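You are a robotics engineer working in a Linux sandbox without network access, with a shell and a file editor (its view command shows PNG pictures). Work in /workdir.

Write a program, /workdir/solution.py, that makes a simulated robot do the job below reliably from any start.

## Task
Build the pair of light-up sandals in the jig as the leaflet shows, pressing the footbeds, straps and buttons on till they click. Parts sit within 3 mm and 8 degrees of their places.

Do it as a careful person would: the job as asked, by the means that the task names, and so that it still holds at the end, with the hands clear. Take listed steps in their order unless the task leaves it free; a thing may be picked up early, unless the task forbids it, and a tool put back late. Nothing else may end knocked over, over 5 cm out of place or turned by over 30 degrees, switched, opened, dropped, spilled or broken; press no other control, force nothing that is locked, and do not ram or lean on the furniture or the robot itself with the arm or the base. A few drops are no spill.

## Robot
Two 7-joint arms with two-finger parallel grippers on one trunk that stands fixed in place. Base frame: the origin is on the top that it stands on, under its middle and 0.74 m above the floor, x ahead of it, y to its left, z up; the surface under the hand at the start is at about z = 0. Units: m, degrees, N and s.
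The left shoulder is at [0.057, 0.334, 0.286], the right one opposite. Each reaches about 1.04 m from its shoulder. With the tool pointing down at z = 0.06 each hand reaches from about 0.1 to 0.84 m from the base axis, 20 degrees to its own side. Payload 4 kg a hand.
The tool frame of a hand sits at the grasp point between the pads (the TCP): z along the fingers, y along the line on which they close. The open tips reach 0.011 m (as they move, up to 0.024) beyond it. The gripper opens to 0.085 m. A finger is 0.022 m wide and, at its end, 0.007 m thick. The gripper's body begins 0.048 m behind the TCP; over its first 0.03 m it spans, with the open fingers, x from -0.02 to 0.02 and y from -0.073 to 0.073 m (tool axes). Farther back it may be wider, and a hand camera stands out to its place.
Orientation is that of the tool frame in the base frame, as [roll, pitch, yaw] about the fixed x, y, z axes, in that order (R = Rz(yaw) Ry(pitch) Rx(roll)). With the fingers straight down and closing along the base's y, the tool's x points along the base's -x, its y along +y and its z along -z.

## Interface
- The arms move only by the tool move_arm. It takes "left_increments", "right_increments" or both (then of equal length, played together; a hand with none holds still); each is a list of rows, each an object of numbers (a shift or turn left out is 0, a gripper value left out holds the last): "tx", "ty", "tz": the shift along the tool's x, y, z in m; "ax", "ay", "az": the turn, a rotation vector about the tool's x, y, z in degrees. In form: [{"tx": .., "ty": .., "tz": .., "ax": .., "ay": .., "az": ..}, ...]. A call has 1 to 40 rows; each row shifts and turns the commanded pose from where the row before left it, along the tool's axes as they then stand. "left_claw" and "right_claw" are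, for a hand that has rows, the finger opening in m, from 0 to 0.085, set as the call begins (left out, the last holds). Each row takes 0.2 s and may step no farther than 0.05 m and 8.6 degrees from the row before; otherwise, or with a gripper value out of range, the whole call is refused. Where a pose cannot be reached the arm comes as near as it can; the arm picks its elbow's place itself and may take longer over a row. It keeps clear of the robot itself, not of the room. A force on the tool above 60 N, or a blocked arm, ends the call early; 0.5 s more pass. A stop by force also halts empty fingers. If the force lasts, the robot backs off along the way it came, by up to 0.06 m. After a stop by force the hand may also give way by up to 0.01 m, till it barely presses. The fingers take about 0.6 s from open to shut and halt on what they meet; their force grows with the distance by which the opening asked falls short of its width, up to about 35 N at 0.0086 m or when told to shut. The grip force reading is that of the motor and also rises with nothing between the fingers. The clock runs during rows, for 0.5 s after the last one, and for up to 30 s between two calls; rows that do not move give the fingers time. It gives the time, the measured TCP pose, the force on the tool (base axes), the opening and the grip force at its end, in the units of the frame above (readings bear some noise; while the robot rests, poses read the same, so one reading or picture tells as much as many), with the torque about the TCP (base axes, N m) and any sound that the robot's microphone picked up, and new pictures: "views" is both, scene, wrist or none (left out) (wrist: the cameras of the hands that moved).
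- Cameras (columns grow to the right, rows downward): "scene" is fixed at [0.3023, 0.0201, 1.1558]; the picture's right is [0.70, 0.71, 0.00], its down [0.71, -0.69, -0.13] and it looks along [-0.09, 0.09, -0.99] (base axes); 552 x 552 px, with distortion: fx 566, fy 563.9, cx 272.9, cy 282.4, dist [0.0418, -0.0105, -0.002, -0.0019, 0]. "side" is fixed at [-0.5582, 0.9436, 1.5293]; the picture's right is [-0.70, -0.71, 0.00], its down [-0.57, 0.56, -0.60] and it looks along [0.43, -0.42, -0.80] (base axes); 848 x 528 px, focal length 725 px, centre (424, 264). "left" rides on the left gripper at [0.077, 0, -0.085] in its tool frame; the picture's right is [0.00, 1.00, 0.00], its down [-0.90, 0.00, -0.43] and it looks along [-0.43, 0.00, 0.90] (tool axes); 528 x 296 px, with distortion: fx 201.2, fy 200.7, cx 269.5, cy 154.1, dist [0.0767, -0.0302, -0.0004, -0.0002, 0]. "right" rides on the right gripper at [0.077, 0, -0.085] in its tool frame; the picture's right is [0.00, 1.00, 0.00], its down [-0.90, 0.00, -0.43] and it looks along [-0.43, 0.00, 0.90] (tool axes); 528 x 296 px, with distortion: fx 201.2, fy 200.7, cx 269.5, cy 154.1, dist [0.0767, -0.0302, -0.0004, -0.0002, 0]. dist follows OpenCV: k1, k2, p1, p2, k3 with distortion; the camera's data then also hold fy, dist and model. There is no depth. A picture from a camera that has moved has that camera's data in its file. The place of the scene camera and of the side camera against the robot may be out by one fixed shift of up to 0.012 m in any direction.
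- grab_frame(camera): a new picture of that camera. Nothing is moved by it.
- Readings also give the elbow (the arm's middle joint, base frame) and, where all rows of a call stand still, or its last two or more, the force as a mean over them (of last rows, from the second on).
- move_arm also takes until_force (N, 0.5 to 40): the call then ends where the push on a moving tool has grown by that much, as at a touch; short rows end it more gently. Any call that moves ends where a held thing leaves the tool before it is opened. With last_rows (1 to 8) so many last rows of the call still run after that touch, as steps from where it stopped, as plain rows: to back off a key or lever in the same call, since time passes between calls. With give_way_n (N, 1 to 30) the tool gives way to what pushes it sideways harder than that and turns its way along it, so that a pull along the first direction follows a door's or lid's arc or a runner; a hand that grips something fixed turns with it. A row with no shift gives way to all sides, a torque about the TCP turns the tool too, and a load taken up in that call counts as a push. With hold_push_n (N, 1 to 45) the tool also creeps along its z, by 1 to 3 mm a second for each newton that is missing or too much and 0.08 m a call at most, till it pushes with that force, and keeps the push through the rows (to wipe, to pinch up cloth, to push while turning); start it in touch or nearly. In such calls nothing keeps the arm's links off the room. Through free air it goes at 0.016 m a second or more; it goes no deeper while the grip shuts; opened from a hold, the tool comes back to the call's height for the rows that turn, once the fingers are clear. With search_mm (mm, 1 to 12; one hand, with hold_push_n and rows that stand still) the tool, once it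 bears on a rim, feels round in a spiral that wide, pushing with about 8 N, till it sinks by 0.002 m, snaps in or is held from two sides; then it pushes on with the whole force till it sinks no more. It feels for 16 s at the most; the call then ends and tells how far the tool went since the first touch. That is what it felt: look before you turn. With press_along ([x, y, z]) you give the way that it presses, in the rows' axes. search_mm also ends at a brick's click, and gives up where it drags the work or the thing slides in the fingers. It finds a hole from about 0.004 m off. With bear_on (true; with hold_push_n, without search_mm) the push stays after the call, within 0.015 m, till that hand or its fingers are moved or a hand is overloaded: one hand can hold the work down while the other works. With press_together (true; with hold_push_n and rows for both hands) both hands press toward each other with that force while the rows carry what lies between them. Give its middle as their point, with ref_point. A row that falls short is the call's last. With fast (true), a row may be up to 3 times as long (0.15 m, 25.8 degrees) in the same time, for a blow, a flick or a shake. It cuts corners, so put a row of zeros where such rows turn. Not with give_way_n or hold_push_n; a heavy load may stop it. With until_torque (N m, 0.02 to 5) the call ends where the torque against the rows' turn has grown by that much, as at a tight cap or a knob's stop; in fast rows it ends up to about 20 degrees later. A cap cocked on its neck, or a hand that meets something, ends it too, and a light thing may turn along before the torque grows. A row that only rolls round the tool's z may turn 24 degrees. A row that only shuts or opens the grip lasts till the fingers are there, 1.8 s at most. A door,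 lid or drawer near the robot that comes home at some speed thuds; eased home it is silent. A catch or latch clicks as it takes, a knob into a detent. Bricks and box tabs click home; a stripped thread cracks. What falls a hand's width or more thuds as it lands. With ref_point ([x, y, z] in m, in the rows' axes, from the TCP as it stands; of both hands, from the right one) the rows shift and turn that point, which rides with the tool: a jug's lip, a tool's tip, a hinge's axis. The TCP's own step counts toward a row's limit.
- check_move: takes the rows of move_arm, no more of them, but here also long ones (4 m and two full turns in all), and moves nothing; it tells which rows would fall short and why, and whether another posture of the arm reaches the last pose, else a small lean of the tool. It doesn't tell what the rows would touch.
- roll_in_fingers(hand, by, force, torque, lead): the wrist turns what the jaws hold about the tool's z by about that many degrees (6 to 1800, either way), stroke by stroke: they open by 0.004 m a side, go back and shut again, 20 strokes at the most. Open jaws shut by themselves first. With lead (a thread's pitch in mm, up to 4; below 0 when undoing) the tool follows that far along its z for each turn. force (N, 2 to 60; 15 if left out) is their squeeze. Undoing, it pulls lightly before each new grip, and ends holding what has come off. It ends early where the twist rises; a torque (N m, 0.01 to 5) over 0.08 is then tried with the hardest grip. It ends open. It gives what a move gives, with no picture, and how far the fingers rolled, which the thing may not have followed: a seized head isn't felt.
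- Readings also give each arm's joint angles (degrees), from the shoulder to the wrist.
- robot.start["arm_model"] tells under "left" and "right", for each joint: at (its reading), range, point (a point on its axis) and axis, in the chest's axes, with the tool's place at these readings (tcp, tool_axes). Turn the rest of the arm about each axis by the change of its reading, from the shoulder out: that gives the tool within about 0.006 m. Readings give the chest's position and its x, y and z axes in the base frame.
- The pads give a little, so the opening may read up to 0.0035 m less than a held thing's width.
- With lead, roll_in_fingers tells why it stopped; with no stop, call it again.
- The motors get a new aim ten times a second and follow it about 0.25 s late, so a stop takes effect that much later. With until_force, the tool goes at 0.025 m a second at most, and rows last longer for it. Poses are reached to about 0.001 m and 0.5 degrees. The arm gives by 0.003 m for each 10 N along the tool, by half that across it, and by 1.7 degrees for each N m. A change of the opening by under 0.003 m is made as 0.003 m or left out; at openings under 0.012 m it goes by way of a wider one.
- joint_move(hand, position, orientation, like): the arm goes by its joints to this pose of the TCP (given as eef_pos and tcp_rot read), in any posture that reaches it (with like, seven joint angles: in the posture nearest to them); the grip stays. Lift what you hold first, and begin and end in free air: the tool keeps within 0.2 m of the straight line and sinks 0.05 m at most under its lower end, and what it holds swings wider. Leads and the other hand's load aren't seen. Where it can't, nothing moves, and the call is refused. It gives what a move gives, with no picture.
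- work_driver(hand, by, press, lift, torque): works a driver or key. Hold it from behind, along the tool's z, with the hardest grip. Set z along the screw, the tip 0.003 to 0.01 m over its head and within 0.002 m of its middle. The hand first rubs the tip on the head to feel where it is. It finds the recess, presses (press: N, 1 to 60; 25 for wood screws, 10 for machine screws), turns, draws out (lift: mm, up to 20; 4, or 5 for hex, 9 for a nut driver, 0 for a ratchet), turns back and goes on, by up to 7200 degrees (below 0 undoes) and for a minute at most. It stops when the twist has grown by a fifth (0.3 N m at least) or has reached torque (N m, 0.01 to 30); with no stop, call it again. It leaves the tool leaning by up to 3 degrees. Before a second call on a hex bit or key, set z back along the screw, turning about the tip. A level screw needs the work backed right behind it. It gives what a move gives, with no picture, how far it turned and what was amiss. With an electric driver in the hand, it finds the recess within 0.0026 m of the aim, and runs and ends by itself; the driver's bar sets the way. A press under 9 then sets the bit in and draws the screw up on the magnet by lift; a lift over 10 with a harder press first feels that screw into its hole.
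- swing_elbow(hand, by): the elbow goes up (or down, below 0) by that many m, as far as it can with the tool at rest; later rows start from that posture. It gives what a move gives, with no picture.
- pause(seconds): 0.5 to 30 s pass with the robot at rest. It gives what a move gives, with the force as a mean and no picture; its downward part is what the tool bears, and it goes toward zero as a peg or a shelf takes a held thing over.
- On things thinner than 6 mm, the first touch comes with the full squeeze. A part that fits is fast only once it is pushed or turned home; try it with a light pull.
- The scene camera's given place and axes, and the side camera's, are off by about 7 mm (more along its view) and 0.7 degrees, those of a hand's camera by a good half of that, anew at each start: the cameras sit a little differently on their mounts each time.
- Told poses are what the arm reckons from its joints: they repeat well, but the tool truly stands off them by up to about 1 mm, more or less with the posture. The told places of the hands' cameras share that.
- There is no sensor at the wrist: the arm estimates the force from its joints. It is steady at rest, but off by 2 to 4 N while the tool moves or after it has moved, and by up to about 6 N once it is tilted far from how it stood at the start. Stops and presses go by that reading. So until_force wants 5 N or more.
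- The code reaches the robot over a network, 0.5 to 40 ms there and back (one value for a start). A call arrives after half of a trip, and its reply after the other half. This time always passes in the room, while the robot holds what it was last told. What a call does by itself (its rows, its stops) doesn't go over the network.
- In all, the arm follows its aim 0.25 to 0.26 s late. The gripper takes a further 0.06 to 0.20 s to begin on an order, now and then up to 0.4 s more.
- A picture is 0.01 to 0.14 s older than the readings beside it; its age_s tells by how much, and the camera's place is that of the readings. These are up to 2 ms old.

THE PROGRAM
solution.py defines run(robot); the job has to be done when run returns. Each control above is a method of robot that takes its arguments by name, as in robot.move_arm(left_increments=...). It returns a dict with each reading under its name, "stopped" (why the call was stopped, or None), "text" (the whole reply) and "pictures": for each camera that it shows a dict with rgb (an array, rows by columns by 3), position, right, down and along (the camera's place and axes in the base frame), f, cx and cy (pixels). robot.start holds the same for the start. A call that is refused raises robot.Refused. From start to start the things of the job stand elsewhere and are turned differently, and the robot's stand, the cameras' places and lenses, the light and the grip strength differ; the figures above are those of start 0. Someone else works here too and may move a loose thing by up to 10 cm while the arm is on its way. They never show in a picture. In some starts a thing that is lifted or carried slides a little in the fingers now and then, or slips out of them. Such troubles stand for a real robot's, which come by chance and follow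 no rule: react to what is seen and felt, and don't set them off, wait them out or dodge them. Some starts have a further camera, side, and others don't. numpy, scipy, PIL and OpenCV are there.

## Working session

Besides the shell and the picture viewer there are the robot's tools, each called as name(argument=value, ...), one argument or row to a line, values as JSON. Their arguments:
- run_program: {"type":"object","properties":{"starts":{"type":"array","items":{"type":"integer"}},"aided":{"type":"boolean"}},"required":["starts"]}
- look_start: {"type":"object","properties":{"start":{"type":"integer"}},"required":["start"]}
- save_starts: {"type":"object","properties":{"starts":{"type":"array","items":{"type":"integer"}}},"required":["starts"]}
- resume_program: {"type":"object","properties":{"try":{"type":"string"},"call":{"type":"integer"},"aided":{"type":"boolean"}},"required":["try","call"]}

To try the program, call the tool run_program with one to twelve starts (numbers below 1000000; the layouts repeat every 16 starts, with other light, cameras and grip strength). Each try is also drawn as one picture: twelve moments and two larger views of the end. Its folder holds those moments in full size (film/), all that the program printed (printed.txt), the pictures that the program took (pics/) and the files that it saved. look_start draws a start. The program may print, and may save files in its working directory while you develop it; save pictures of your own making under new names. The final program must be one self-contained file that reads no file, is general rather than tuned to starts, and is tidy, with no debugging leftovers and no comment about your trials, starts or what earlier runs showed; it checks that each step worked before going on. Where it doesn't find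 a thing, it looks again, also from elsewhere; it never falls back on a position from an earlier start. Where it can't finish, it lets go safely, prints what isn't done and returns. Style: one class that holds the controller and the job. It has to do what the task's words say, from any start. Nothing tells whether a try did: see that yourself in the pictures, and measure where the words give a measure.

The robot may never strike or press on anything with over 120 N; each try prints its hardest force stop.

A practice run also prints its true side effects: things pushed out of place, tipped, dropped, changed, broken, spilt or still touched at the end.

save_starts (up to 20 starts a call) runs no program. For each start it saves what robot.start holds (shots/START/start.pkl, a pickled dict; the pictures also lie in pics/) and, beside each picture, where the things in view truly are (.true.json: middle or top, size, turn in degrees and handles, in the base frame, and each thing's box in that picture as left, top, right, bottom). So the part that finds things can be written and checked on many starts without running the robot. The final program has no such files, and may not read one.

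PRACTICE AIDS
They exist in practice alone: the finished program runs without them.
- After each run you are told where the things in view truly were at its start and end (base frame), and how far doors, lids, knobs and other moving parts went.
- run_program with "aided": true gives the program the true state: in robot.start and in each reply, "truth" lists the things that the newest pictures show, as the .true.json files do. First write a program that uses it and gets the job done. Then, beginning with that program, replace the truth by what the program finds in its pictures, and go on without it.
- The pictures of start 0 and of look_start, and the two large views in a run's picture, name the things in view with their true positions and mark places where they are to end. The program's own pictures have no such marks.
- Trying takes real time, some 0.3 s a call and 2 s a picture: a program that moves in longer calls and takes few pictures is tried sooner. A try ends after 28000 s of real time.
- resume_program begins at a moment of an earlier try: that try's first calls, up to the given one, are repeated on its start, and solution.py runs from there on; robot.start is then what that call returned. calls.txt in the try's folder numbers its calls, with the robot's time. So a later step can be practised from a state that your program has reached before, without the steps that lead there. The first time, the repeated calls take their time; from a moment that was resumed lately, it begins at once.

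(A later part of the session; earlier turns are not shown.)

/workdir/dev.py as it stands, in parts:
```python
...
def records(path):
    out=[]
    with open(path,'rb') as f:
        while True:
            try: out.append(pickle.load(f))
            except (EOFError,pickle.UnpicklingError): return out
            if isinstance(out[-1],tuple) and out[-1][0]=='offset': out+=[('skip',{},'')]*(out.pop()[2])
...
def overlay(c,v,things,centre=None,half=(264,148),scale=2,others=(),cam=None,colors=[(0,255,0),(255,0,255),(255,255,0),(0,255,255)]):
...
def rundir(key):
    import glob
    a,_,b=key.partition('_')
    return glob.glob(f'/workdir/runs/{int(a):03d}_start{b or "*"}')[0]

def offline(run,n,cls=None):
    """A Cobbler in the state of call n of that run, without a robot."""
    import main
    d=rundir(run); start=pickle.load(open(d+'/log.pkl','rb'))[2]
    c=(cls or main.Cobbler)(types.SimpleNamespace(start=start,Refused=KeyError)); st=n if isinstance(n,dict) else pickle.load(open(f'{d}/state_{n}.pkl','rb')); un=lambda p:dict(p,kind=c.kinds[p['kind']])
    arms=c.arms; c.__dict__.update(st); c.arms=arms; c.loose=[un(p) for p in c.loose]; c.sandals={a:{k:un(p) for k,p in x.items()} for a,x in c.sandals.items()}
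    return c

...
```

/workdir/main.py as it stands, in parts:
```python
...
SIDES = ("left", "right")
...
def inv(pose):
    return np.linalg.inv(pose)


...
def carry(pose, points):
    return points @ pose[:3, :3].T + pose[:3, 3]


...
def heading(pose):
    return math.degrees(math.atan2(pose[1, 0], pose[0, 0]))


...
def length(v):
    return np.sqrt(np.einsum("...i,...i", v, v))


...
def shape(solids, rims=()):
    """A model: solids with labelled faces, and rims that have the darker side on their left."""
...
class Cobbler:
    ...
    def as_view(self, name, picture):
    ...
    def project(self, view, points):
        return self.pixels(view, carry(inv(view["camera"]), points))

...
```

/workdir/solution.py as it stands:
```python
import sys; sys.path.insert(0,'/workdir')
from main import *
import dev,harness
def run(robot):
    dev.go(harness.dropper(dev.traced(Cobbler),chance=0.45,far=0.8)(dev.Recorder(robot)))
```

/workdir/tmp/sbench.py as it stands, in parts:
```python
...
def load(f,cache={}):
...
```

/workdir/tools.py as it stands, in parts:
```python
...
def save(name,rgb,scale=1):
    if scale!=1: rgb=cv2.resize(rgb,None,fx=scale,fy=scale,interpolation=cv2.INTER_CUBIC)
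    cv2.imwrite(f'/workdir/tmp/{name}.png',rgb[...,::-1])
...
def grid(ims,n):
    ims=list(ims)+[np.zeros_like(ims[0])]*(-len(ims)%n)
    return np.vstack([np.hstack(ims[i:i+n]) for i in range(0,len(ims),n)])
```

run_program(
  starts=[172,173,174,175,179,182],
  aided=true,
)

```text
start 172: the program ran to its end; ended at 3612 s after 1490 calls; force stops 1, the hardest at 60 N; side effects: none; picture: runs/036_start172/film.png
truly, at the start (base frame, m): left outsole middle [0.302, 0.261, 0.009], turned -93.0 degrees; light module middle [0.545, 0.43, 0.004], turned 11.0 degrees; arch shank middle [0.125, 0.422, 0.004], turned -79.0 degrees; ball cushion middle [0.368, 0.535, 0.004], turned 65.0 degrees; right outsole middle [0.346, -0.089, 0.009], turned -108.0 degrees; light module middle [0.369, -0.487, 0.004], turned 166.0 degrees; arch shank middle [0.268, -0.392, 0.004], turned -52.0 degrees; ball cushion middle [0.442, -0.3, 0.004], turned 6.0 degrees; left footbed middle [0.339, -0.223, 0.005], turned -96.0 degrees; toe strap middle [0.043, 0.434, 0.025], turned -147.0 degrees; flower button middle [0.456, 0.326, 0.005], turned -84.0 degrees; instep strap middle [0.171, 0.357, 0.03], turned -106.0 degrees; round button middle [0.507, 0.335, 0.005], turned -93.0 degrees; heel strap middle [0.232, 0.585, 0.023], turned -148.0 degrees; right footbed middle [0.308, 0.39, 0.005], turned -54.0 degrees; toe strap middle [0.325, -0.327, 0.025], turned 76.0 degrees
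truly, at the end (base frame, m): left outsole middle [0.276, 0.123, 0.019], turned -90.0 degrees; light module middle [0.22, 0.123, 0.019], turned -90.0 degrees; arch shank middle [0.264, 0.123, 0.019], turned 88.0 degrees; ball cushion middle [0.316, 0.123, 0.019], turned 7.0 degrees; right outsole middle [0.277, 0.017, 0.019], turned -90.0 degrees; light module middle [0.221, 0.017, 0.019], turned -90.0 degrees; arch shank middle [0.265, 0.017, 0.019], turned -90.0 degrees; left footbed middle [0.276, 0.123, 0.029], turned -90.0 degrees; toe strap middle [0.315, 0.123, 0.044], turned 90.0 degrees; flower button middle [0.315, 0.123, 0.069], turned -150.0 degrees; instep strap middle [0.273, 0.123, 0.049], turned -90.0 degrees; round button middle [0.273, 0.123, 0.08], turned -123.0 degrees; heel strap middle [0.21, 0.123, 0.042], turned -90.0 degrees; right footbed middle [0.277, 0.017, 0.029], turned -90.0 degrees; toe strap middle [0.316, 0.017, 0.044], turned 90.0 degrees; flower button middle [0.316, 0.017, 0.069], turned 149.0 degrees
ok 29 l outsole far 1528s #184 the force on the tool passed; #222 no hand can get at it; #255 no hand can get at it 7
drops 8 failed 0 of 20
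refusals 2 real 4249

start 173: the program ran to its end; ended at 2233 s after 1172 calls; force stops 0; side effects: none; picture: runs/036_start173/film.png
truly, at the start (base frame, m): left outsole middle [0.297, 0.143, 0.009], turned -105.0 degrees; light module middle [0.197, 0.41, 0.004], turned 103.0 degrees; arch shank middle [0.34, 0.45, 0.004], turned -67.0 degrees; ball cushion middle [0.433, 0.26, 0.004], turned 11.0 degrees; right outsole middle [0.23, -0.216, 0.009], turned -91.0 degrees; light module middle [0.1, -0.248, 0.004], turned 171.0 degrees; arch shank middle [0.142, -0.444, 0.004], turned -48.0 degrees; ball cushion middle [0.409, -0.21, 0.004], turned -11.0 degrees; left footbed middle [0.262, -0.339, 0.005], turned -98.0 degrees; toe strap middle [0.075, 0.119, 0.025], turned 30.0 degrees; flower button middle [0.451, 0.108, 0.005], turned -105.0 degrees; instep strap middle [0.252, 0.52, 0.03], turned -77.0 degrees; round button middle [0.028, 0.229, 0.005], turned -51.0 degrees; heel strap middle [0.51, 0.295, 0.023], turned -83.0 degrees; right footbed middle [0.289, 0.308, 0.005], turned -63.0 degrees; toe strap middle [0.462, -0.333, 0.025], turned -26.0 degrees
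truly, at the end (base frame, m): left outsole middle [0.277, 0.023, 0.019], turned -90.0 degrees; light module middle [0.221, 0.024, 0.019], turned -90.0 degrees; arch shank middle [0.266, 0.024, 0.019], turned -90.0 degrees; ball cushion middle [0.318, 0.024, 0.019], turned -53.0 degrees; right outsole middle [0.277, -0.083, 0.019], turned -90.0 degrees; light module middle [0.221, -0.082, 0.019], turned -90.0 degrees; arch shank middle [0.266, -0.083, 0.019], turned -90.0 degrees; ball cushion middle [0.318, -0.083, 0.019], turned -11.0 degrees; left footbed middle [0.277, 0.023, 0.029], turned -91.0 degrees; toe strap middle [0.316, 0.023, 0.044], turned -90.0 degrees; flower button middle [0.316, 0.023, 0.069], turned -90.0 degrees; instep strap middle [0.274, 0.023, 0.049], turned 90.0 degrees; round button middle [0.274, 0.023, 0.08], turned -152.0 degrees; heel strap middle [0.211, 0.024, 0.042], turned -90.0 degrees; right footbed middle [0.277, -0.083, 0.029], turned -90.0 degrees; toe strap middle [0.316, -0.083, 0.044], turned 90.0 degrees
drops 5 failed 0 of 20
refusals 0 real 2159

start 174: the program ran to its end; ended at 3829 s after 1486 calls; force stops 0; side effects: none; picture: runs/036_start174/film.png
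truly, at the start (base frame, m): left outsole middle [0.244, 0.216, 0.009], turned -92.0 degrees; light module middle [0.266, 0.525, 0.004], turned 144.0 degrees; arch shank middle [0.279, 0.475, 0.004], turned -107.0 degrees; ball cushion middle [0.159, 0.343, 0.004], turned 155.0 degrees; right outsole middle [0.266, -0.173, 0.009], turned -89.0 degrees; light module middle [0.13, -0.441, 0.004], turned -34.0 degrees; arch shank middle [0.221, -0.435, 0.004], turned -57.0 degrees; ball cushion middle [0.437, -0.259, 0.004], turned 26.0 degrees; left footbed middle [0.231, -0.309, 0.005], turned -68.0 degrees; toe strap middle [0.097, 0.406, 0.025], turned 169.0 degrees; flower button middle [0.395, 0.252, 0.005], turned -163.0 degrees; instep strap middle [0.088, 0.168, 0.03], turned 145.0 degrees; round button middle [0.43, 0.306, 0.005], turned -59.0 degrees; heel strap middle [0.498, 0.557, 0.023], turned -173.0 degrees; right footbed middle [0.283, 0.324, 0.005], turned -76.0 degrees; toe strap middle [0.233, -0.511, 0.025], turned 66.0 degrees
truly, at the end (base frame, m): left outsole middle [0.277, 0.073, 0.019], turned -90.0 degrees; light module middle [0.221, 0.073, 0.019], turned 90.0 degrees; arch shank middle [0.265, 0.073, 0.019], turned 90.0 degrees; ball cushion middle [0.318, 0.073, 0.019], turned 117.0 degrees; right outsole middle [0.276, -0.033, 0.019], turned -90.0 degrees; light module middle [0.22, -0.033, 0.019], turned 90.0 degrees; arch shank middle [0.338, -0.163, 0.006], turned 90.0 degrees; ball cushion middle [0.317, -0.033, 0.019], turned 167.0 degrees; left footbed middle [0.277, 0.073, 0.029], turned -90.0 degrees; toe strap middle [0.316, 0.073, 0.044], turned -90.0 degrees; flower button middle [0.395, 0.252, 0.005], turned -163.0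 degrees; instep strap middle [0.088, 0.168, 0.03], turned 145.0 degrees; round button middle [0.43, 0.306, 0.005], turned -59.0 degrees; heel strap middle [0.498, 0.557, 0.023], turned -173.0 degrees; right footbed middle [0.537, -0.369, 0.005], turned -166.0 degrees; toe strap middle [0.365, -0.264, 0.01], turned -178.0 degrees
FAIL 391 r arch None 642s #418 the fingers didn't get hold ; #444 it slipped out of the finger; #468 the fingers didn't get hold  8
ok 726 r ball far 204s #773 it slipped out of the finger; #795 it isn't where it was 3
FAIL 892 r footbed far 418s #937 it slipped out of the finger; #949 no hand can get at it; #963 it slipped out of the finger 8
FAIL 1195 r toe None 989s #1203 it isn't where it was; #1258 it slipped out of the finger 2
drops 8 failed 3 of 12
gave up
refusals 0 real 3828

start 175: the program ran to its end; ended at 2984 s after 1394 calls; force stops 0; side effects: none; picture: runs/036_start175/film.png
truly, at the start (base frame, m): left outsole middle [0.311, 0.357, 0.009], turned -99.0 degrees; light module middle [0.253, 0.565, 0.004], turned -75.0 degrees; arch shank middle [0.215, 0.623, 0.004], turned -106.0 degrees; ball cushion middle [0.451, 0.452, 0.004], turned 156.0 degrees; right outsole middle [0.161, 0.006, 0.009], turned -112.0 degrees; light module middle [0.206, -0.242, 0.004], turned -169.0 degrees; arch shank middle [0.117, -0.194, 0.004], turned -79.0 degrees; ball cushion middle [0.417, -0.007, 0.004], turned -145.0 degrees; left footbed middle [0.25, -0.119, 0.005], turned -97.0 degrees; toe strap middle [0.161, 0.699, 0.025], turned -41.0 degrees; flower button middle [0.17, 0.456, 0.005], turned -78.0 degrees; instep strap middle [0.417, 0.601, 0.03], turned 50.0 degrees; round button middle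 [0.317, 0.696, 0.005], turned -129.0 degrees; heel strap middle [0.074, 0.521, 0.023], turned -171.0 degrees; right footbed middle [0.302, 0.486, 0.005], turned -106.0 degrees; toe strap middle [0.028, -0.211, 0.025], turned 84.0 degrees
truly, at the end (base frame, m): left outsole middle [0.275, 0.223, 0.019], turned -90.0 degrees; light module middle [0.219, 0.223, 0.019], turned 89.0 degrees; arch shank middle [0.265, 0.223, 0.019], turned 89.0 degrees; ball cushion middle [0.317, 0.222, 0.019], turned 125.0 degrees; right outsole middle [0.277, 0.117, 0.019], turned -90.0 degrees; light module middle [0.221, 0.117, 0.019], turned -89.0 degrees; arch shank middle [0.266, 0.117, 0.019], turned -90.0 degrees; ball cushion middle [0.318, 0.117, 0.019], turned -142.0 degrees; left footbed middle [0.275, 0.223, 0.029], turned -90.0 degrees; toe strap middle [0.314, 0.223, 0.044], turned -90.0 degrees; flower button middle [0.314, 0.223, 0.069], turned -150.0 degrees; instep strap middle [0.272, 0.223, 0.049], turned -90.0 degrees; round button middle [0.272, 0.223, 0.08], turned 143.0 degrees; heel strap middle [0.21, 0.223, 0.042], turned -90.0 degrees; right footbed middle [0.277, 0.117, 0.029], turned -90.0 degrees; toe strap middle [0.316, 0.117, 0.044], turned -90.0 degrees
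ok 86 r outsole far 671s #148 the fingers didn't get hold ; #160 no hand can get at it 3
drops 9 failed 0 of 20
refusals 1 real 3197

start 179: the program ran to its end; ended at 2571 s after 1264 calls; force stops 0; side effects: none; picture: runs/036_start179/film.png
truly, at the start (base frame, m): left outsole middle [0.22, 0.098, 0.009], turned -91.0 degrees; light module middle [0.343, 0.029, 0.004], turned -167.0 degrees; arch shank middle [0.079, 0.256, 0.004], turned -124.0 degrees; ball cushion middle [0.457, 0.208, 0.004], turned -83.0 degrees; right outsole middle [0.274, -0.233, 0.009], turned -87.0 degrees; light module middle [-0.029, -0.453, 0.004], turned -149.0 degrees; left footbed middle [0.25, -0.356, 0.005], turned -65.0 degrees; toe strap middle [0.152, 0.465, 0.025], turned -31.0 degrees; flower button middle [0.428, 0.327, 0.005], turned -178.0 degrees; instep strap middle [-0.055, 0.159, 0.03], turned 126.0 degrees; round button middle [0.235, 0.3, 0.005], turned -81.0 degrees; heel strap middle [-0.067, 0.339, 0.023], turned -169.0 degrees; right footbed middle [0.26, 0.23, 0.005], turned -102.0 degrees; toe strap middle [0.155, -0.622, 0.025], turned 86.0 degrees; flower button middle [0.378, -0.39, 0.005], turned 150.0 degrees; instep strap middle [0.09, -0.584, 0.03], turned -119.0 degrees
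truly, at the end (base frame, m): left outsole middle [0.227, -0.027, 0.019], turned -91.0 degrees; light module middle [0.171, -0.026, 0.019], turned 90.0 degrees; ball cushion middle [0.268, -0.027, 0.019], turned -86.0 degrees; right outsole middle [0.227, -0.133, 0.019], turned -90.0 degrees; light module middle [0.171, -0.133, 0.019], turned -89.0 degrees; left footbed middle [0.227, -0.027, 0.029], turned -91.0 degrees; toe strap middle [0.266, -0.027, 0.044], turned -90.0 degrees; flower button middle [0.266, -0.027, 0.069], turned 149.0 degrees; instep strap middle [0.224, -0.027, 0.049], turned 90.0 degrees; round button middle [0.224, -0.027, 0.08], turned -110.0 degrees; heel strap middle [0.161, -0.026, 0.042], turned -91.0 degrees; right footbed middle [0.227, -0.133, 0.029], turned -90.0 degrees; toe strap middle [0.266, -0.133, 0.044], turned 91.0 degrees; flower button middle [0.266, -0.133, 0.069], turned -150.0 degrees; instep strap middle [0.224, -0.133, 0.049], turned -90.0 degrees; round button middle [0.224, -0.133, 0.08], turned -24.0 degrees
ok 194 l light None 366s #208 it slipped out of the finger; #240 it slipped out of the finger; #268 it slipped out of the finger 5
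drops 8 failed 0 of 20
refusals 2 real 2630

start 182: the program ran to its end; ended at 4130 s after 1110 calls; force stops 0; side effects: none; picture: runs/036_start182/film.png
truly, at the start (base frame, m): left outsole middle [0.169, 0.041, 0.009], turned -79.0 degrees; light module middle [0.365, 0.261, 0.004], turned -112.0 degrees; arch shank middle [0.274, 0.322, 0.004], turned -88.0 degrees; ball cushion middle [0.306, 0.241, 0.004], turned -173.0 degrees; right outsole middle [0.212, -0.318, 0.009], turned -86.0 degrees; light module middle [0.283, -0.663, 0.004], turned 122.0 degrees; arch shank middle [0.126, -0.544, 0.004], turned -53.0 degrees; ball cushion middle [-0.014, -0.459, 0.004], turned 115.0 degrees; left footbed middle [0.237, -0.436, 0.005], turned -86.0 degrees; toe strap middle [0.35, 0.051, 0.025], turned 133.0 degrees; flower button middle [0.123, 0.141, 0.005], turned -104.0 degrees; instep strap middle [0.395, 0.149, 0.03], turned -62.0 degrees; round button middle [0.055, 0.17, 0.005], turned -141.0 degrees; heel strap middle [0.204, 0.257, 0.023], turned 6.0 degrees; right footbed middle [0.24, 0.153, 0.005], turned -87.0 degrees; toe strap middle [0.101, -0.424, 0.025], turned -24.0 degrees
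truly, at the end (base frame, m): left outsole middle [0.276, -0.077, 0.019], turned -90.0 degrees; light module middle [0.22, -0.077, 0.019], turned -91.0 degrees; arch shank middle [0.274, 0.322, 0.004], turned -88.0 degrees; ball cushion middle [0.306, 0.241, 0.004], turned -173.0 degrees; right outsole middle [0.575, 0.392, 0.036], turned -164.0 degrees; light module middle [0.551, 0.282, 0.004], turned -180.0 degrees; arch shank middle [0.126, -0.544, 0.004], turned -53.0 degrees; left footbed middle [0.237, -0.436, 0.005], turned -86.0 degrees; toe strap middle [0.35, 0.051, 0.025], turned 133.0 degrees; flower button middle [0.123, 0.141, 0.005], turned -104.0 degrees; instep strap middle [0.395, 0.149, 0.03], turned -62.0 degrees; round button middle [0.055, 0.17, 0.005], turned -141.0 degrees; heel strap middle [0.204, 0.257, 0.023], turned 6.0 degrees; right footbed middle [0.24, 0.153, 0.005], turned -87.0 degrees; toe strap middle [0.101, -0.424, 0.025], turned -24.0 degrees; flower button middle [0.269, -0.583, 0.005], turned -92.0 degrees
FAIL 90 r outsole far 2867s #179 no hand can get at it; #211 no hand can get at it; #413 no hand can get at it 8
FAIL 739 r light None 535s #778 its seat isn't where it shou; #800 it has slid in the fingers; #824 its seat isn't where it shou 8
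FAIL 974 l arch far 401s #1008 no hand can get at it; #1012 it isn't where it was; #1017 the fingers didn't get hold  8
drops 2 failed 3 of 5
gave up
refusals 0 real 4335
```

```bash
cd /workdir && cp main_035.py solution.py && ./py st.py 36_172 29 190 max=60; sed -n '/^ 18[0-5]/p' runs/036_start172/out.txt | cut -c1-250
```

```text
left outsole
30 > pick [303.1 262.9] -93 worth 0.6
37 fit look_closely q0.98 at [302.39 261.06 0.] -93.3
41 grasp r z27.0 w55.9 g 5.1
44 fit see_load q0.96 at [302.53 261.23 113.3] -93.1
44 > place
46 DROP far
47 drop r z170.1 w69.2 g 0.1 {'heard': 'thud'}
47       TRUE left outsole [ 540 -292   36] yaw 101 tilt 90
49 NOTE it slipped out of the fingers
50 > search
60 STUDY [54, 56, 58, 60] [542. -310. 12.] 0.3 [539. -292. 36.] up [0.9 0.1 -0.0] yaw 84
60 > search
70 STUDY [64, 66, 68, 70] [535. -229. 12.] 0.3 [536. -293. 37.] up [0.9 0.0 -0.1] yaw 27
70 > search+
82 STUDY [76, 78, 80, 82] [575. -338. 12.] 0.1 [555. -286. 34.] up [0. -0. -1.] yaw -174
82 > search+
96 STUDY [90, 92, 94, 96] [522. -280. 12.] 0.1 [543. -309. 33.] up [-1. 0.0 -0.] yaw 102
96 > search++
113 STUDY [107, 109, 111, 113] [62. 438. 12.] 0.1 [21. 423. 35.] up [-0. -0. 1.] yaw -61
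113 > search
125 STUDY [119, 121, 123, 125] [567. -427. 12.] 0.2 [542. -355. 60.] up [-0.9 -0.2 0.1] yaw -49
125 > search
136 STUDY [130, 132, 134, 136] [644. 431. 12.] 0.1 [646. 511. -4.] up [-0. -0. -1.] yaw 10
136 > search+++
156 STUDY [150, 152, 154, 156] [563. -488. 12.] 0.1 [545. -370. 69.] up [-0.8 -0.5 0.2] yaw -59
156 > search
167 STUDY [161, 163, 165, 167] [598. 461. 12.] 0.2 [651. 502. -10.] up [0. 0. -1.] yaw 7
167 > search+++++
184 NOTE the arm was stopped on its way: stopped (right hand): the force on the tool passed its limit at
185 > search+
 183  796.2 r 797    > search 
 183  796.2 r 798      > travel right [ 92.54 204.68 228.36] yaw 120 lean 15
 183  796.2 r 799      > travel left [ 92.54 204.68 228.36] yaw 120 lean 15
 183  796.2 r 799        > travel right [ 445.1 -330.1  660. ] yaw -0 lean 50
 184  801.2 r 803    NOTE left outsole for the left sandal: the arm was stopped on its way: stopped (right hand): the force on the tool passed its limit at 60 N (the readings are from after the stop); the commanded pose is now the measured one
 185  802.4 r 803    let_go r z196.3 err [-0.2  0.3 -0.2] F [1.6, 1.7, 1.5] w71.1 g 0.1 {'stops so far': '1, the hardest at 60 N'}
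 185  802.4 r 803    > search 
 185  802.4 r 803      > travel right [ -8.    95.93 188.36] yaw -150 lean 15
```

```bash
cd /workdir && ./py st.py 36_174 391 max=90; ./py st.py 36_174 1195 max=60
```

```text
arch shank
392 > pick [221.3 -434.6] 124 worth 0.1
396 fit look_again q0.90 at [219.15 -434.51 -0.] 126.8
398 fit look_closely q0.84 at [218.34 -435.07 -0.] 126.2
400       TRUE arch shank [ 216 -433    4] yaw -51 tilt 0
402 grasp r z28.1 w12.4 g 30.2
404 > set_aside
408 put_down r z29.1 w12.4 g 29.3 "row 11 (right hand): force; the commanded pose now lies on the row's 
409       TRUE arch shank [ 333 -191    4] yaw -4 tilt 0
411 > pick [336.2 -190.0] -180 worth 1.0
414 fit look_again q0.92 at [333.63 -192.16 -0.] 176.1
416 fit look_closely q0.90 at [333.2 -192.31 -0.] 175.7
418 pick r z41.1 w18.9 g 0.1 "row 5 (right hand): force; the commanded pose now lies on the row's line, 
418 NOTE the fingers didn't get hold of it
420 > search
435 STUDY [426, 429, 432, 435] [333. -191. 12.] 0.6 [333. -192. 3.] up [-0.9 0.0 0.3] yaw 6
435 > pick [328.8 -191.3] 86 worth 2.0
442 grasp r z28.5 w36.7 g 26.0
443       TRUE arch shank [ 333 -186    4] yaw -5 tilt 0
444 NOTE it slipped out of the fingers
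446 > search
460 STUDY [451, 454, 457, 460] [334. -189. 12.] 0.7 [333. -186. 6.] up [0. -0. 1.] yaw 175
460 > pick [333.2 -185.5] 175 worth 1.0
464 fit look_again q0.94 at [333.37 -185.39 0.] 175.9
466 fit look_closely q0.97 at [333.59 -184.79 -0.] 175.0
468 pick r z40.3 w18.1 g 0.1 "row 5 (right hand): force; the commanded pose now lies on the row's line, 
468 NOTE the fingers didn't get hold of it
470 > search
484 STUDY [475, 478, 481, 484] [334. -197. 12.] 0.6 [333. -186. 5.] up [0.4 0. 0.9] yaw 175
484 > pick [337.7 -186.0] -95 worth 2.0
491 grasp r z24.3 w37.5 g 27.6
493 > set_aside
498 put_down r z39.8 w37.5 g 27.5 "row 5 (right hand): force; the commanded pose now lies on the row's l
499       TRUE arch shank [ 336 -220    6] yaw 54 tilt 90
501 > search
518 STUDY [509, 512, 515, 518] [338. -224. 12.] 0.6 [337. -221. 6.] up [-0. 0. 1.] yaw -37
518 > pick [337.1 -221.1] -37 worth 1.0
523 fit look_closely q0.59 at [336.1 -223.33 0.] -36.6
528 grasp r z27.5 w8.4 g 29.9
528 NOTE the fingers didn't get hold of it
530 > search
543 STUDY [535, 538, 541, 543] [340. -221. 12.] 0.5 [340. -223. 2.] up [0.5 0. 0.8] yaw -36
543 > pick [336.4 -220.1] 54 worth 2.0
548 pick r z35.8 w44.8 g 0.4 "row 6 (right hand): force; the commanded pose now lies on the row's line, 
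548 NOTE the fingers didn't get hold of it
550 > search
566 STUDY [557, 560, 563, 566] [339. -223. 12.] 0.6 [340. -222. 3.] up [0.4 -0. 0.8] yaw -35
566 > pick [339.6 -222.0] -35 worth 1.0
570 fit look_again q0.83 at [340.04 -223.57 0.] -35.1
572 fit look_closely q0.64 at [338.81 -221.54 0.] -35.7
576 grasp r z27.1 w8.4 g 29.8
576 NOTE the fingers didn't get hold of it
578 > search
592 STUDY [583, 586, 589, 592] [340. -227. 12.] 0.7 [339. -222. 6.] up [-1. 0. 0.] yaw 54
592 > pick [335.1 -219.7] 54 worth 2.0
597 pick r z37.3 w44.3 g 0.2 "row 6 (right hand): force; the commanded pose now lies on the row's line, 
597 NOTE the fingers didn't get hold of it
597       TRUE arch shank [ 338 -223    6] yaw 55 tilt 90
599 > search
614 STUDY [605, 608, 611, 614] [355. -212. 12.] 0.6 [339. -224. 1.] up [0.4 0. 0.9] yaw -35
614 > pick [339.3 -223.8] -35 worth 1.0
618 fit look_again q0.75 at [340.65 -222.49 0.] -38.4
620 fit look_closely q0.62 at [340. -222.11 0.] -34.9
624 grasp r z27.0 w8.9 g 29.9
626 > set_aside
630 put_down r z28.9 w8.4 g 29.5 "row 10 (right hand): force; the commanded pose now lies on the row's l
631       TRUE arch shank [ 337 -163    6] yaw 90 tilt 90
633 > search
648 STUDY [639, 642, 645, 648] [337. -163. 12.] 0.8 [336. -163. 5.] up [-1. 0. 0.] yaw 29
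648 > pick [336.1 -163.3] 0 worth 1.0
653 fit look_closely q0.72 at [338.09 -165.23 0.] -0.3
657 grasp r z27.2 w8.9 g 29.4
657 NOTE the fingers didn't get hold of it
toe strap
1196 > pick [232.5 -511.2] 66 worth 0.2
1200 fit look_again q0.00 at [232.58 -511.22 -0.] 65.9
1202 fit look_closely q0.00 at [240.13 -510.92 0.] 71.5
1203 NOTE it isn't where it was
1204 > search+++
1222 STUDY [1215, 1218, 1220, 1222] [376. -219. 12.] 0.0 [395. -202. 1.] up [-0.4 0.8 0.2] yaw 47
1222 > search++
1245 STUDY [1232, 1237, 1241, 1245] [235. -500. 12.] 0.5 [215. -528. 11.] up [0. 1. 0.0] yaw -112
1245 > pick [237.7 -536.9] -112 worth 2.0
1254 grasp r z26.9 w2.7 g 24.9
1256 > set_aside
1257       TRUE toe strap [ 388 -531   25] yaw 125 tilt 174
1258 NOTE it slipped out of the fingers
1258       TRUE toe strap [ 413 -501   10] yaw 145 tilt 85
1259 > search
1273 STUDY [1265, 1267, 1270, 1273] [409. -494. 12.] 0.5 [413. -500. 11.] up [-0. 1. 0.0] yaw -36
1273 > pick [427.5 -480.7] -36 worth 2.0
1279 grasp r z27.3 w2.4 g 24.4
1281 > set_aside
1286 put_down r z23.0 w2.4 g 24.8 "row 11 (right hand): force; the commanded pose now lies on the row's l
1287       TRUE toe strap [ 365 -264   10] yaw -178 tilt 85
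1289 > search
1305 STUDY [1296, 1299, 1302, 1305] [384. -221. 12.] 0.0
1305 > search
1319 STUDY [1310, 1313, 1316, 1319] [390. -209. 12.] 0.0 [381. -246. 11.] up [-0. 1. 0.0] yaw 101
1319 > search++
1337 STUDY [1329, 1332, 1335, 1337] [335. -257. 12.] 0.0 [381. -245. 13.] up [-0. 1. 0.0] yaw 94
1337 > search
1349 STUDY [1341, 1344, 1347, 1349] [263. -35. 12.] 0.0
1349 > search
1360 STUDY [1353, 1356, 1358, 1360] [379. -245. 12.] 0.0 [382. -245. 12.] up [-0. 1. 0.0] yaw 97
1360 > search
1371 STUDY [1364, 1366, 1369, 1371] [335. -259. 12.] 0.0
1371 > search+
1386 STUDY [1377, 1380, 1383, 1386] [374. -255. 12.] 0.0
1386 > search
1397 STUDY [1390, 1393, 1395, 1397] [404. -184. 12.] 0.0 [383. -246. 13.] up [-0. 1. 0.0] yaw 90
1397 > search
1410 STUDY [1401, 1404, 1407, 1410] [391. -275. 12.] 0.0
1410 > search+++
1427 STUDY [1420, 1422, 1424, 1427] [358. -208. 12.] 0.0
1427 > search++
1444 STUDY [1436, 1439, 1442, 1444] [264. -36. 12.] 0.0
1444 > search++
1462 STUDY [1454, 1457, 1460, 1462] [350. -195. 12.] 0.0
1462 > search+++++++
```

```bash
cd /workdir && sed -n '/^ 41[1-9]/p;/^ 46[4-9]/p;/^ 49[4-9]/p;/^ 54[4-8]/p' runs/036_start174/out.txt | cut -c1-200; cat tmp/crop.py; ./py tmp/crop.py 36_174 3 60 414:333,-192,4 416:333,-192,4 426:333,-192,4 429:333,-192,4 432:333,-192,4 435:333,-192,4
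```

```text
 411  945.2 r 881      rise r z133.3 err [-0.86 -0.01  0.69] F [-0.3, 0.2, -1.3] w18.9 g 0.1 
 411  945.2 r 881    > pick [ 336.21 -190.01] -180 worth 1.00
 411  945.2 r 881      > travel right [ 336.21 -190.01  137.5 ] yaw 90 lean 0
 413  948.9 r 883      hover r z137.5 err [ 0.39 -0.39  0.  ] F [-2.7, 2.1, -0.8] w18.9 g 0.1 
 414  948.9 r 885      fit look_again q0.92 d [ 2.58  2.15 -0.  ] [-0.    0.   -3.91] at [ 333.63 -192.16   -0.  ] 176.1
 415  954.1 r 887      pick r z49.0 err [-0.23  0.06  0.2 ] F [-1.1, -0.3, 1.8] w18.9 g 0.1 
 416  954.1 r 888      fit look_closely q0.90 d [ 0.42  0.18 -0.  ] [-0.   -0.   -0.43] at [ 333.2  -192.31   -0.  ] 175.7
 417  954.9 r 888      pick r z49.2 err [0.4  0.21 0.4 ] F [-0.7, -0.4, 1.6] w18.9 g 0.1 
 418  956.4 r 889      pick r z41.1 err [0. 0. 0.] F [-1.3, -0.8, 1.3] w18.9 g 0.1 {'stopped': "stopped in row 5 (right hand): the force on the tool changed by as much as was asked; the commanded pose
 418  956.4 r 889    NOTE arch shank for the right sandal: the fingers didn't get hold of it
 419  957.5 r 890    let_go r z41.2 err [0.1 0.1 0.1] F [-1.3, -0.7, 1.5] w18.9 g 0.0 
 464 1077.1 r 996      fit look_again q0.94 d [-0.09 -0.18  0.  ] [0.   0.   0.58] at [ 333.37 -185.39    0.  ] 175.9
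 465 1082.7 r 999      pick r z49.2 err [ 0.13 -0.11  0.4 ] F [-2.5, 0.2, 1.0] w18.1 g 0.1 
 466 1082.7 r1000      fit look_closely q0.97 d [-0.18 -0.61 -0.  ] [ 0.   -0.   -0.89] at [ 333.59 -184.79   -0.  ] 175.0
 467 1083.4 r1000      pick r z49.1 err [-0.19 -0.71  0.3 ] F [-1.9, -0.2, 1.0] w18.1 g 0.1 
 468 1084.9 r1001      pick r z40.3 err [0. 0. 0.] F [-3.8, -0.5, 1.5] w18.1 g 0.1 {'stopped': "stopped in row 5 (right hand): the force on the tool changed by as much as was asked; the commanded pose
 468 1084.9 r1001    NOTE arch shank for the right sandal: the fingers didn't get hold of it
 469 1086.0 r1003    let_go r z40.4 err [0.1 0.  0.1] F [-3.9, -0.3, 1.2] w18.1 g 0.0 
 497 1152.0 r1084      put_down r z44.7 err [-0.31  0.19 -0.67] F [0.0, 2.2, -1.7] w37.5 g 27.1 
 498 1153.4 r1086      put_down r z39.8 err [0. 0. 0.] F [-0.7, 1.1, -1.7] w37.5 g 27.5 {'stopped': "stopped in row 5 (right hand): the force on the tool changed by as much as was asked; the commanded
 499 1154.9 r1087      put_down r z39.7 err [ 0.1  0.1 -0.1] F [-0.5, 0.8, -2.1] w40.8 g 0.1 
 546 1269.5 r1201      hover r z135.6 err [ 0.2  -0.24 -0.03] F [-1.6, 1.3, 1.2] w44.8 g 0.0 
 547 1273.6 r1203      pick r z52.0 err [-0.17  0.06  0.32] F [-1.0, 0.3, 1.2] w44.3 g 0.1 
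 548 1275.4 r1205      pick r z35.8 err [0. 0. 0.] F [-2.4, 0.2, 0.7] w44.8 g 0.4 {'stopped': "stopped in row 6 (right hand): the force on the tool changed by as much as was asked; the commanded pose 
 548 1275.4 r1205    NOTE arch shank for the right sandal: the fingers didn't get hold of it
"""crop.py RUN zoom half  call:x,y,z ... : zoomed crops around room points (mm)"""
import sys,dev,main,numpy as np,types,cv2,tools,glob,pickle
from main import *
run=sys.argv[1]; zoom=float(sys.argv[2]); half=int(sys.argv[3]); d=dev.rundir(run); L=dev.records(d+'/log.pkl')
c=dev.offline(run,sorted(int(f.split('_')[-1][:-4]) for f in glob.glob(d+'/state_*'))[0]); ims=[]
for a in sys.argv[4:]:
    n,p=a.split(':'); n=int(n); p=np.array(p.split(','),float)/1000
    while L[n][0]!='grab_frame': n+=1
    k=n
    while isinstance(L[k][2],str) or 'left_eef_pos' not in L[k][2]: k-=1
    c.reading=L[k][2]; cam=L[n][1]['camera']; v=c.as_view(cam,L[n][2]['pictures'][cam])
    im=dev.overlay(c,v,[],centre=p,half=half,scale=zoom); cv2.putText(im,str(n),(3,12),0,0.45,(255,255,0)); ims.append(im)
tools.save('a',tools.grid(ims,min(len(ims),int(1300//ims[0].shape[1]))))
```

View /workdir/tmp/a.png

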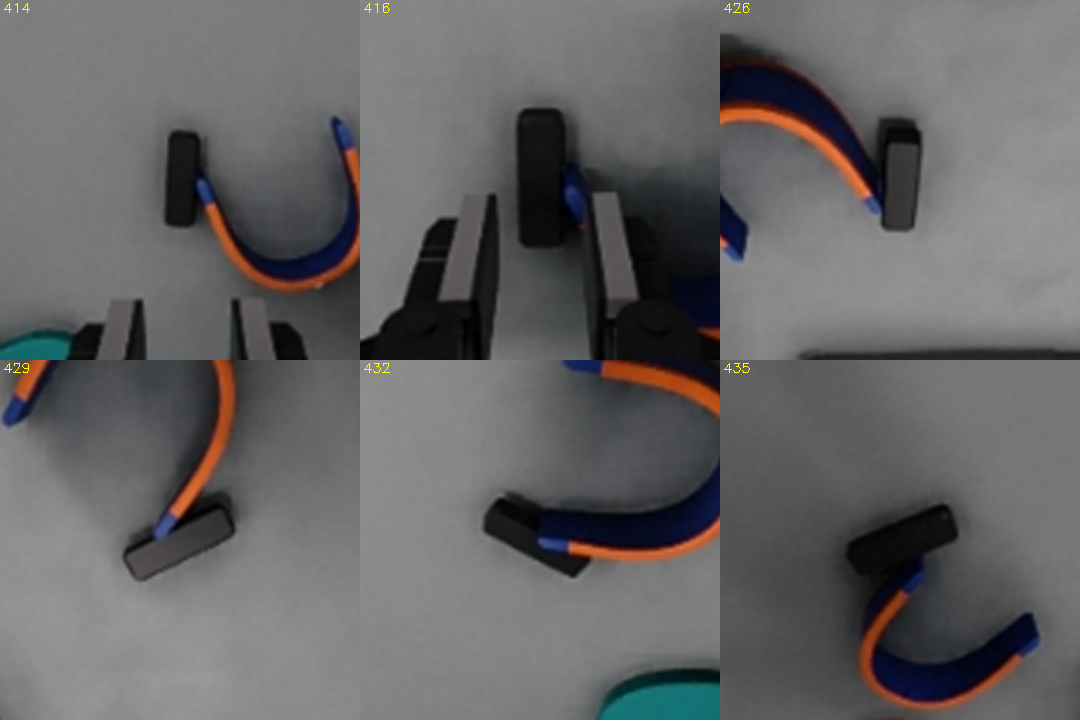

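```bash
cd /workdir && grep -n "DROP\|RESULT\|====\|NOTE" runs/036_start174/out.txt | cut -c1-150 | head -40; sed -n '/^ 40[2-9]/p' runs/036_start174/out.txt | cut -c1-200; cat > tmp/hist.py <<'E'
"""hist.py RUN x,y,z from to [zoom half]: all crops that show a place"""
import sys,dev,main,numpy as np,types,cv2,tools,glob,pickle
from main import *
run=sys.argv[1]; p=np.array(sys.argv[2].split(','),float)/1000; a,b=int(sys.argv[3]),int(sys.argv[4]); zoom=float(sys.argv[5]); half=int(sys.argv[6]); d=dev.rundir(run); L=dev.records(d+'/log.pkl')
c=dev.offline(run,sorted(int(f.split('_')[-1][:-4]) for f in glob.glob(d+'/state_*'))[0]); ims=[]
for n,(nm,kw,out) in enumerate(L[:b+1]):
    if isinstance(out,str): continue
    if 'left_eef_pos' in out: c.reading=out
    if n<a or not out.get('pictures'): continue
    for cam,pic in out['pictures'].items():
        if cam not in SIDES: continue
        v=c.as_view(cam,pic); q=carry(inv(v['camera']),p); uv=c.project(v,p)
        if q[2]>0.03 and length(q)<0.55 and 10<uv[0]<518 and 10<uv[1]<286:
            im=dev.overlay(c,v,[],centre=p,half=half,scale=zoom); cv2.putText(im,str(n),(3,12),0,0.45,(255,255,0)); ims.append(im)
print(len(ims)); ims=ims[::len(ims)//32+1]
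tools.save('a',tools.grid(ims,min(len(ims),int(1500//ims[0].shape[1]))))
E
./py tmp/hist.py 36_174 345,-205,10 0 412 1.5 60
```

```text
25:  25  112.9 r  85  > install ==== left left outsole
40:  39  136.7 r 103      DROP lift
44:  42  141.3 r 106    NOTE left outsole for the left sandal: it slipped out of the fingers
73:  71  226.7 r 187    NOTE left outsole for the left sandal: it slipped out of the fingers
140: 134  352.8 r 312  RESULT True left left outsole (39, 'lift') 240 s ['#42 it slipped out of the finger', '#71 it slipped out of the finger']
141: 134  352.8 r 312  > install ==== right right outsole
161: 153  384.9 r 341      DROP far
165: 156  389.4 r 344    NOTE right outsole for the right sandal: it slipped out of the fingers
188: 185  492.1 r 455    NOTE right outsole for the right sandal: the fingers didn't get hold of it
240: 234  590.8 r 564  RESULT True right right outsole (153, 'far') 238 s ['#156 it slipped out of the finger', "#185 the fingers didn't get hold "]
241: 234  590.8 r 564  > install ==== left light module
257: 248  614.8 r 579      DROP lift
261: 251  619.4 r 582    NOTE light module for the left sandal: it slipped out of the fingers
305: 295  710.9 r 661  RESULT True left light module (248, 'lift') 120 s ['#251 it slipped out of the finger']
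306: 295  710.9 r 661  > install ==== right light module
362: 348  804.6 r 749  RESULT True right light module None 94 s []
363: 348  804.6 r 749  > install ==== left arch shank
381: 364  834.2 r 772      DROP low
385: 367  839.0 r 774    NOTE arch shank for the left sandal: it slipped out of the fingers
405: 391  904.0 r 835  RESULT True left arch shank (364, 'low') 99 s ['#367 it slipped out of the finger']
406: 391  904.0 r 835  > install ==== right arch shank
436: 418  956.4 r 889    NOTE arch shank for the right sandal: the fingers didn't get hold of it
457: 444 1021.4 r 947    NOTE arch shank for the right sandal: it slipped out of the fingers
476: 468 1084.9 r1001    NOTE arch shank for the right sandal: the fingers didn't get hold of it
523: 528 1222.7 r1161    NOTE arch shank for the right sandal: the fingers didn't get hold of it
539: 548 1275.4 r1205    NOTE arch shank for the right sandal: the fingers didn't get hold of it
562: 576 1344.4 r1262    NOTE arch shank for the right sandal: the fingers didn't get hold of it
578: 597 1401.0 r1311    NOTE arch shank for the right sandal: the fingers didn't get hold of it
629: 657 1545.5 r1433    NOTE arch shank for the right sandal: the fingers didn't get hold of it
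630: 657 1545.5 r1433  RESULT False right arch shank None 642 s ["#418 the fingers didn't get hold ", '#444 it slipped out of the finger', "#468 the f
631: 657 1545.5 r1433  > install ==== left ball cushion
646: 670 1573.5 r1460      DROP lift
650: 673 1582.3 r1465    NOTE ball cushion for the left sandal: it slipped out of the fingers
699: 726 1687.2 r1546  RESULT True left ball cushion (670, 'lift') 142 s ['#673 it slipped out of the finger']
700: 726 1687.2 r1546  > install ==== right ball cushion
716: 741 1718.0 r1568      DROP far
720: 744 1723.2 r1570    NOTE ball cushion for the right sandal: it slipped out of the fingers
745: 773 1797.0 r1633    NOTE ball cushion for the right sandal: it slipped out of the fingers
762: 795 1847.4 r1675    NOTE ball cushion for the right sandal: it isn't where it was
798: 828 1891.6 r1717  RESULT True right ball cushion (741, 'far') 204 s ['#744 it slipped out of the finger', '#773 it slipped out of the finger', "#
 402  924.6 r 851      grasp r z28.1 err [0.1  0.35 1.11] F [-1.3, 0.5, 3.7] w12.4 g 30.2 
 403  925.7 r 852      pick r z37.3 err [0.1  0.15 0.31] F [-1.5, -0.7, -1.2] w12.4 g 30.1 
 404  928.0 r 854      rise r z140.3 err [-0.    0.25  0.35] F [-0.5, -0.3, -0.5] w12.4 g 29.9 
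 404  928.0 r 854    > set_aside 
 404  928.0 r 865      > travel right [ 336.21 -173.78  138.1 ] yaw 90 lean 26
 407  937.6 r 875      put_down r z53.1 err [-0.41  0.28  0.  ] F [-2.4, -1.7, 3.2] w12.4 g 29.8 
 408  940.3 r 877      put_down r z29.1 err [0. 0. 0.] F [-2.1, -1.6, 0.7] w12.4 g 29.3 {'stopped': "stopped in row 11 (right hand): the force on the tool changed by as much as was asked; the commande
 409  941.8 r 878      put_down r z29.0 err [ 0.   0.  -0.1] F [-2.1, -1.5, 0.8] w15.9 g 0.0 
32
```

View /workdir/tmp/a.png

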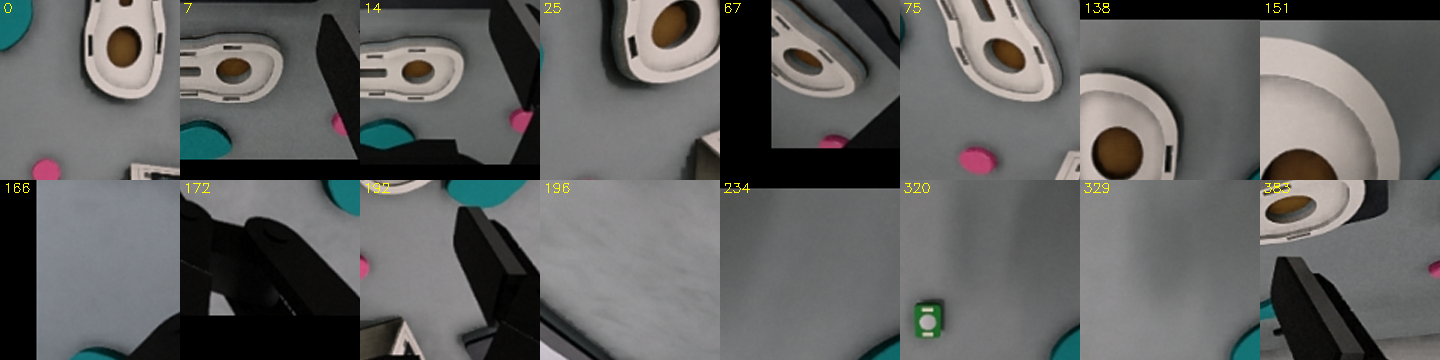

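```bash
cd /workdir && sed -n '/^ 39[1-9]/p;/^ 40[0-1]/p' runs/036_start174/out.txt | cut -c1-200; cat > tmp/pics.py <<'E'
import sys,dev,numpy as np,cv2,tools
d=dev.rundir(sys.argv[1]); L=dev.records(d+'/log.pkl'); ims=[]
for n in map(int,sys.argv[2:]):
    while L[n][0]!='grab_frame': n+=1
    im=list(L[n][2]['pictures'].values())[0]['rgb'].copy(); cv2.putText(im,str(n),(3,16),0,0.6,(255,255,0),2); ims.append(im)
tools.save('a',tools.grid(ims,min(3,len(ims))))
E
./py tmp/pics.py 36_174 393 397 405 413 415 420
```

```text
 391  904.0 r 835      rise l z132.8 err [0.29 0.1  0.01] F [0.3, -1.4, -3.1] w0.0 g 21.6 
 391  904.0 r 835  RESULT True left arch shank (364, 'low') 99 s ['#367 it slipped out of the finger']
 391  904.0 r 835  > install ==== right arch shank
 392  905.5 r 837    let_go l z132.8 err [0.29 0.   0.01] F [0.1, -1.2, -3.2] w18.1 g 0.0 
 392  905.5 r 837    > pick [ 221.31 -434.68] 124 worth 0.13
 392  905.5 r 837      > travel right [ 256.46 -411.25  136.99] yaw 34 lean 26
 392  905.5 r 837        > travel left [445.  330.1 660. ] yaw -0 lean 50
 395  914.2 r 842      hover r z136.6 err [ 0.24  0.25 -0.39] F [0.5, 1.1, 0.3] w18.4 g 0.0 
 396  914.2 r 844      fit look_again q0.90 d [ 1.34  1.7  -0.  ] [-0.    0.    3.14] at [ 219.15 -434.51   -0.  ] 126.8
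 397  919.0 r 846      pick r z50.0 err [-0.34 -0.05  0.41] F [-0.8, 0.1, 0.5] w18.4 g 0.1 
 398  919.0 r 847      fit look_closely q0.84 d [ 0.04  0.98 -0.  ] [-0.   -0.   -0.59] at [ 218.34 -435.07   -0.  ] 126.2
 399  919.8 r 847      pick r z50.0 err [-0.29 -0.37  0.41] F [-0.3, 0.1, 0.1] w18.4 g 0.0 
 400  921.5 r 848      pick r z27.4 err [-0.8   0.65  0.41] F [-0.8, 0.1, 0.7] w18.4 g 0.1 
 401  923.2 r 849      grasp r z28.1 err [0.1  0.35 1.11] F [-1.3, 0.3, 3.5] w12.7 g 29.8 
```

View /workdir/tmp/a.png

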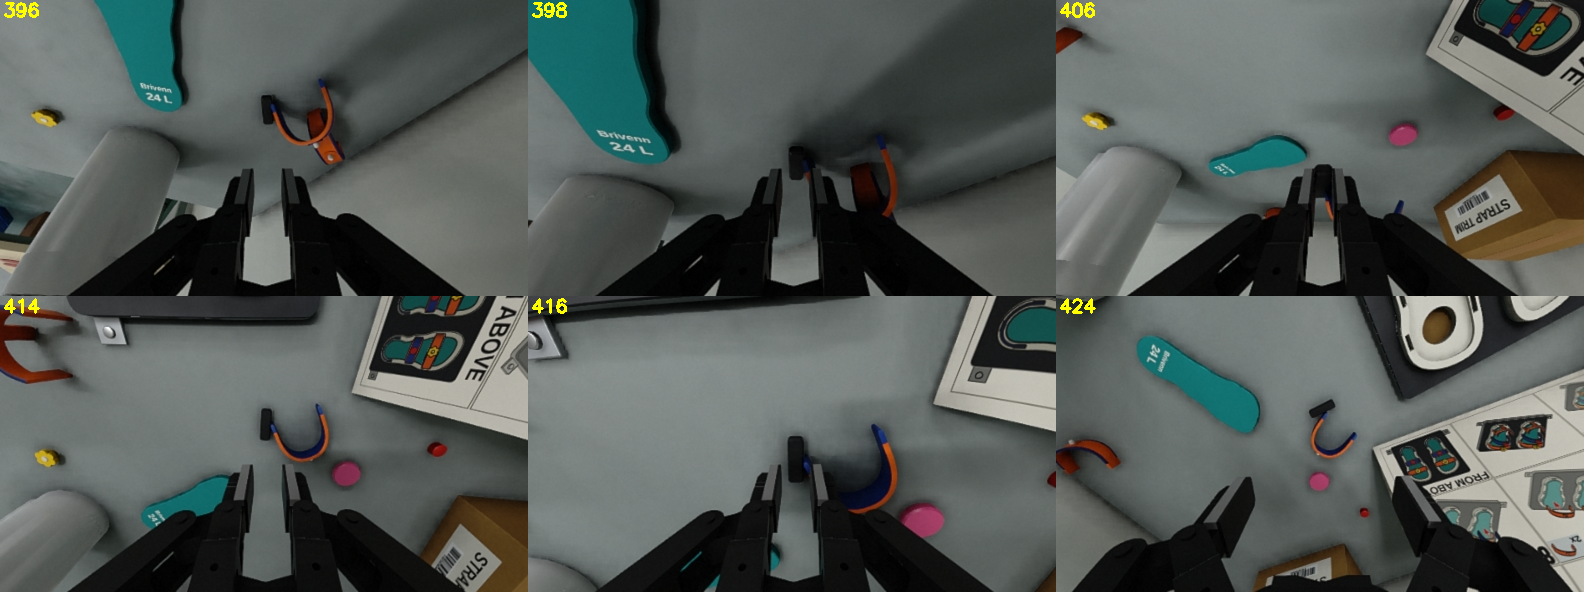

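```bash
cd /workdir && ./py - <<'E'
import pickle,numpy as np
from main import *
for n in (25,134,234,295,391):
    st=pickle.load(open(f'runs/036_start174/state_{n}.pkl','rb'))
    print(n,[(p['kind'][:6],(p['pose'][:2,3]*1e3).round().astype(int).tolist(),round(heading(p['pose'])),round(p['worth'],2)) for p in st['loose'] if p['pose'][1,3]<-0.1])
E
./py tmp/hist.py 36_174 235,-455,20 0 397 2 60
```

```text
25 [('heel s', [131, -109], -112, np.float64(0.4)), ('flower', [74, -234], 23, np.float64(0.54)), ('left f', [233, -312], -67, np.float64(0.42)), ('right ', [266, -170], -89, np.float64(0.63)), ('toe st', [233, -511], 66, np.float64(0.28)), ('instep', [330, -446], 170, np.float64(0.47)), ('ball c', [439, -256], 0, np.float64(0.45)), ('round ', [540, -221], 0, np.float64(0.28)), ('light ', [130, -441], 147, np.float64(0.44)), ('arch s', [221, -435], 124, np.float64(0.13))]
134 [('heel s', [131, -109], -112, np.float64(0.4)), ('flower', [74, -234], 23, np.float64(0.54)), ('left f', [233, -312], -67, np.float64(0.42)), ('toe st', [233, -511], 66, np.float64(0.28)), ('instep', [330, -446], 170, np.float64(0.47)), ('round ', [540, -221], 0, np.float64(0.28)), ('light ', [130, -441], 147, np.float64(0.44)), ('arch s', [221, -435], 124, np.float64(0.13)), ('right ', [266, -174], -89, np.float64(0.59)), ('ball c', [438, -261], 0, np.float64(0.43))]
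234 [('heel s', [131, -109], -112, np.float64(0.4)), ('flower', [74, -234], 23, np.float64(0.54)), ('toe st', [233, -511], 66, np.float64(0.28)), ('arch s', [221, -435], 124, np.float64(0.13)), ('left f', [230, -308], -68, np.float64(0.51)), ('ball c', [437, -258], 0, np.float64(0.43)), ('round ', [537, -223], 0, np.float64(0.43)), ('light ', [129, -441], 145, np.float64(0.33))]
295 [('heel s', [131, -109], -112, np.float64(0.4)), ('flower', [74, -234], 23, np.float64(0.54)), ('toe st', [233, -511], 66, np.float64(0.28)), ('arch s', [221, -435], 124, np.float64(0.13)), ('left f', [230, -308], -68, np.float64(0.51)), ('ball c', [437, -258], 0, np.float64(0.43)), ('round ', [537, -223], 0, np.float64(0.43)), ('light ', [129, -441], 145, np.float64(0.33))]
391 [('toe st', [233, -511], 66, np.float64(0.28)), ('arch s', [221, -435], 124, np.float64(0.13)), ('ball c', [438, -259], 0, np.float64(0.64)), ('round ', [537, -224], 0, np.float64(0.49)), ('flower', [72, -232], 24, np.float64(0.54)), ('left f', [230, -309], -68, np.float64(0.61)), ('heel s', [126, -112], -114, np.float64(0.34))]
19
```

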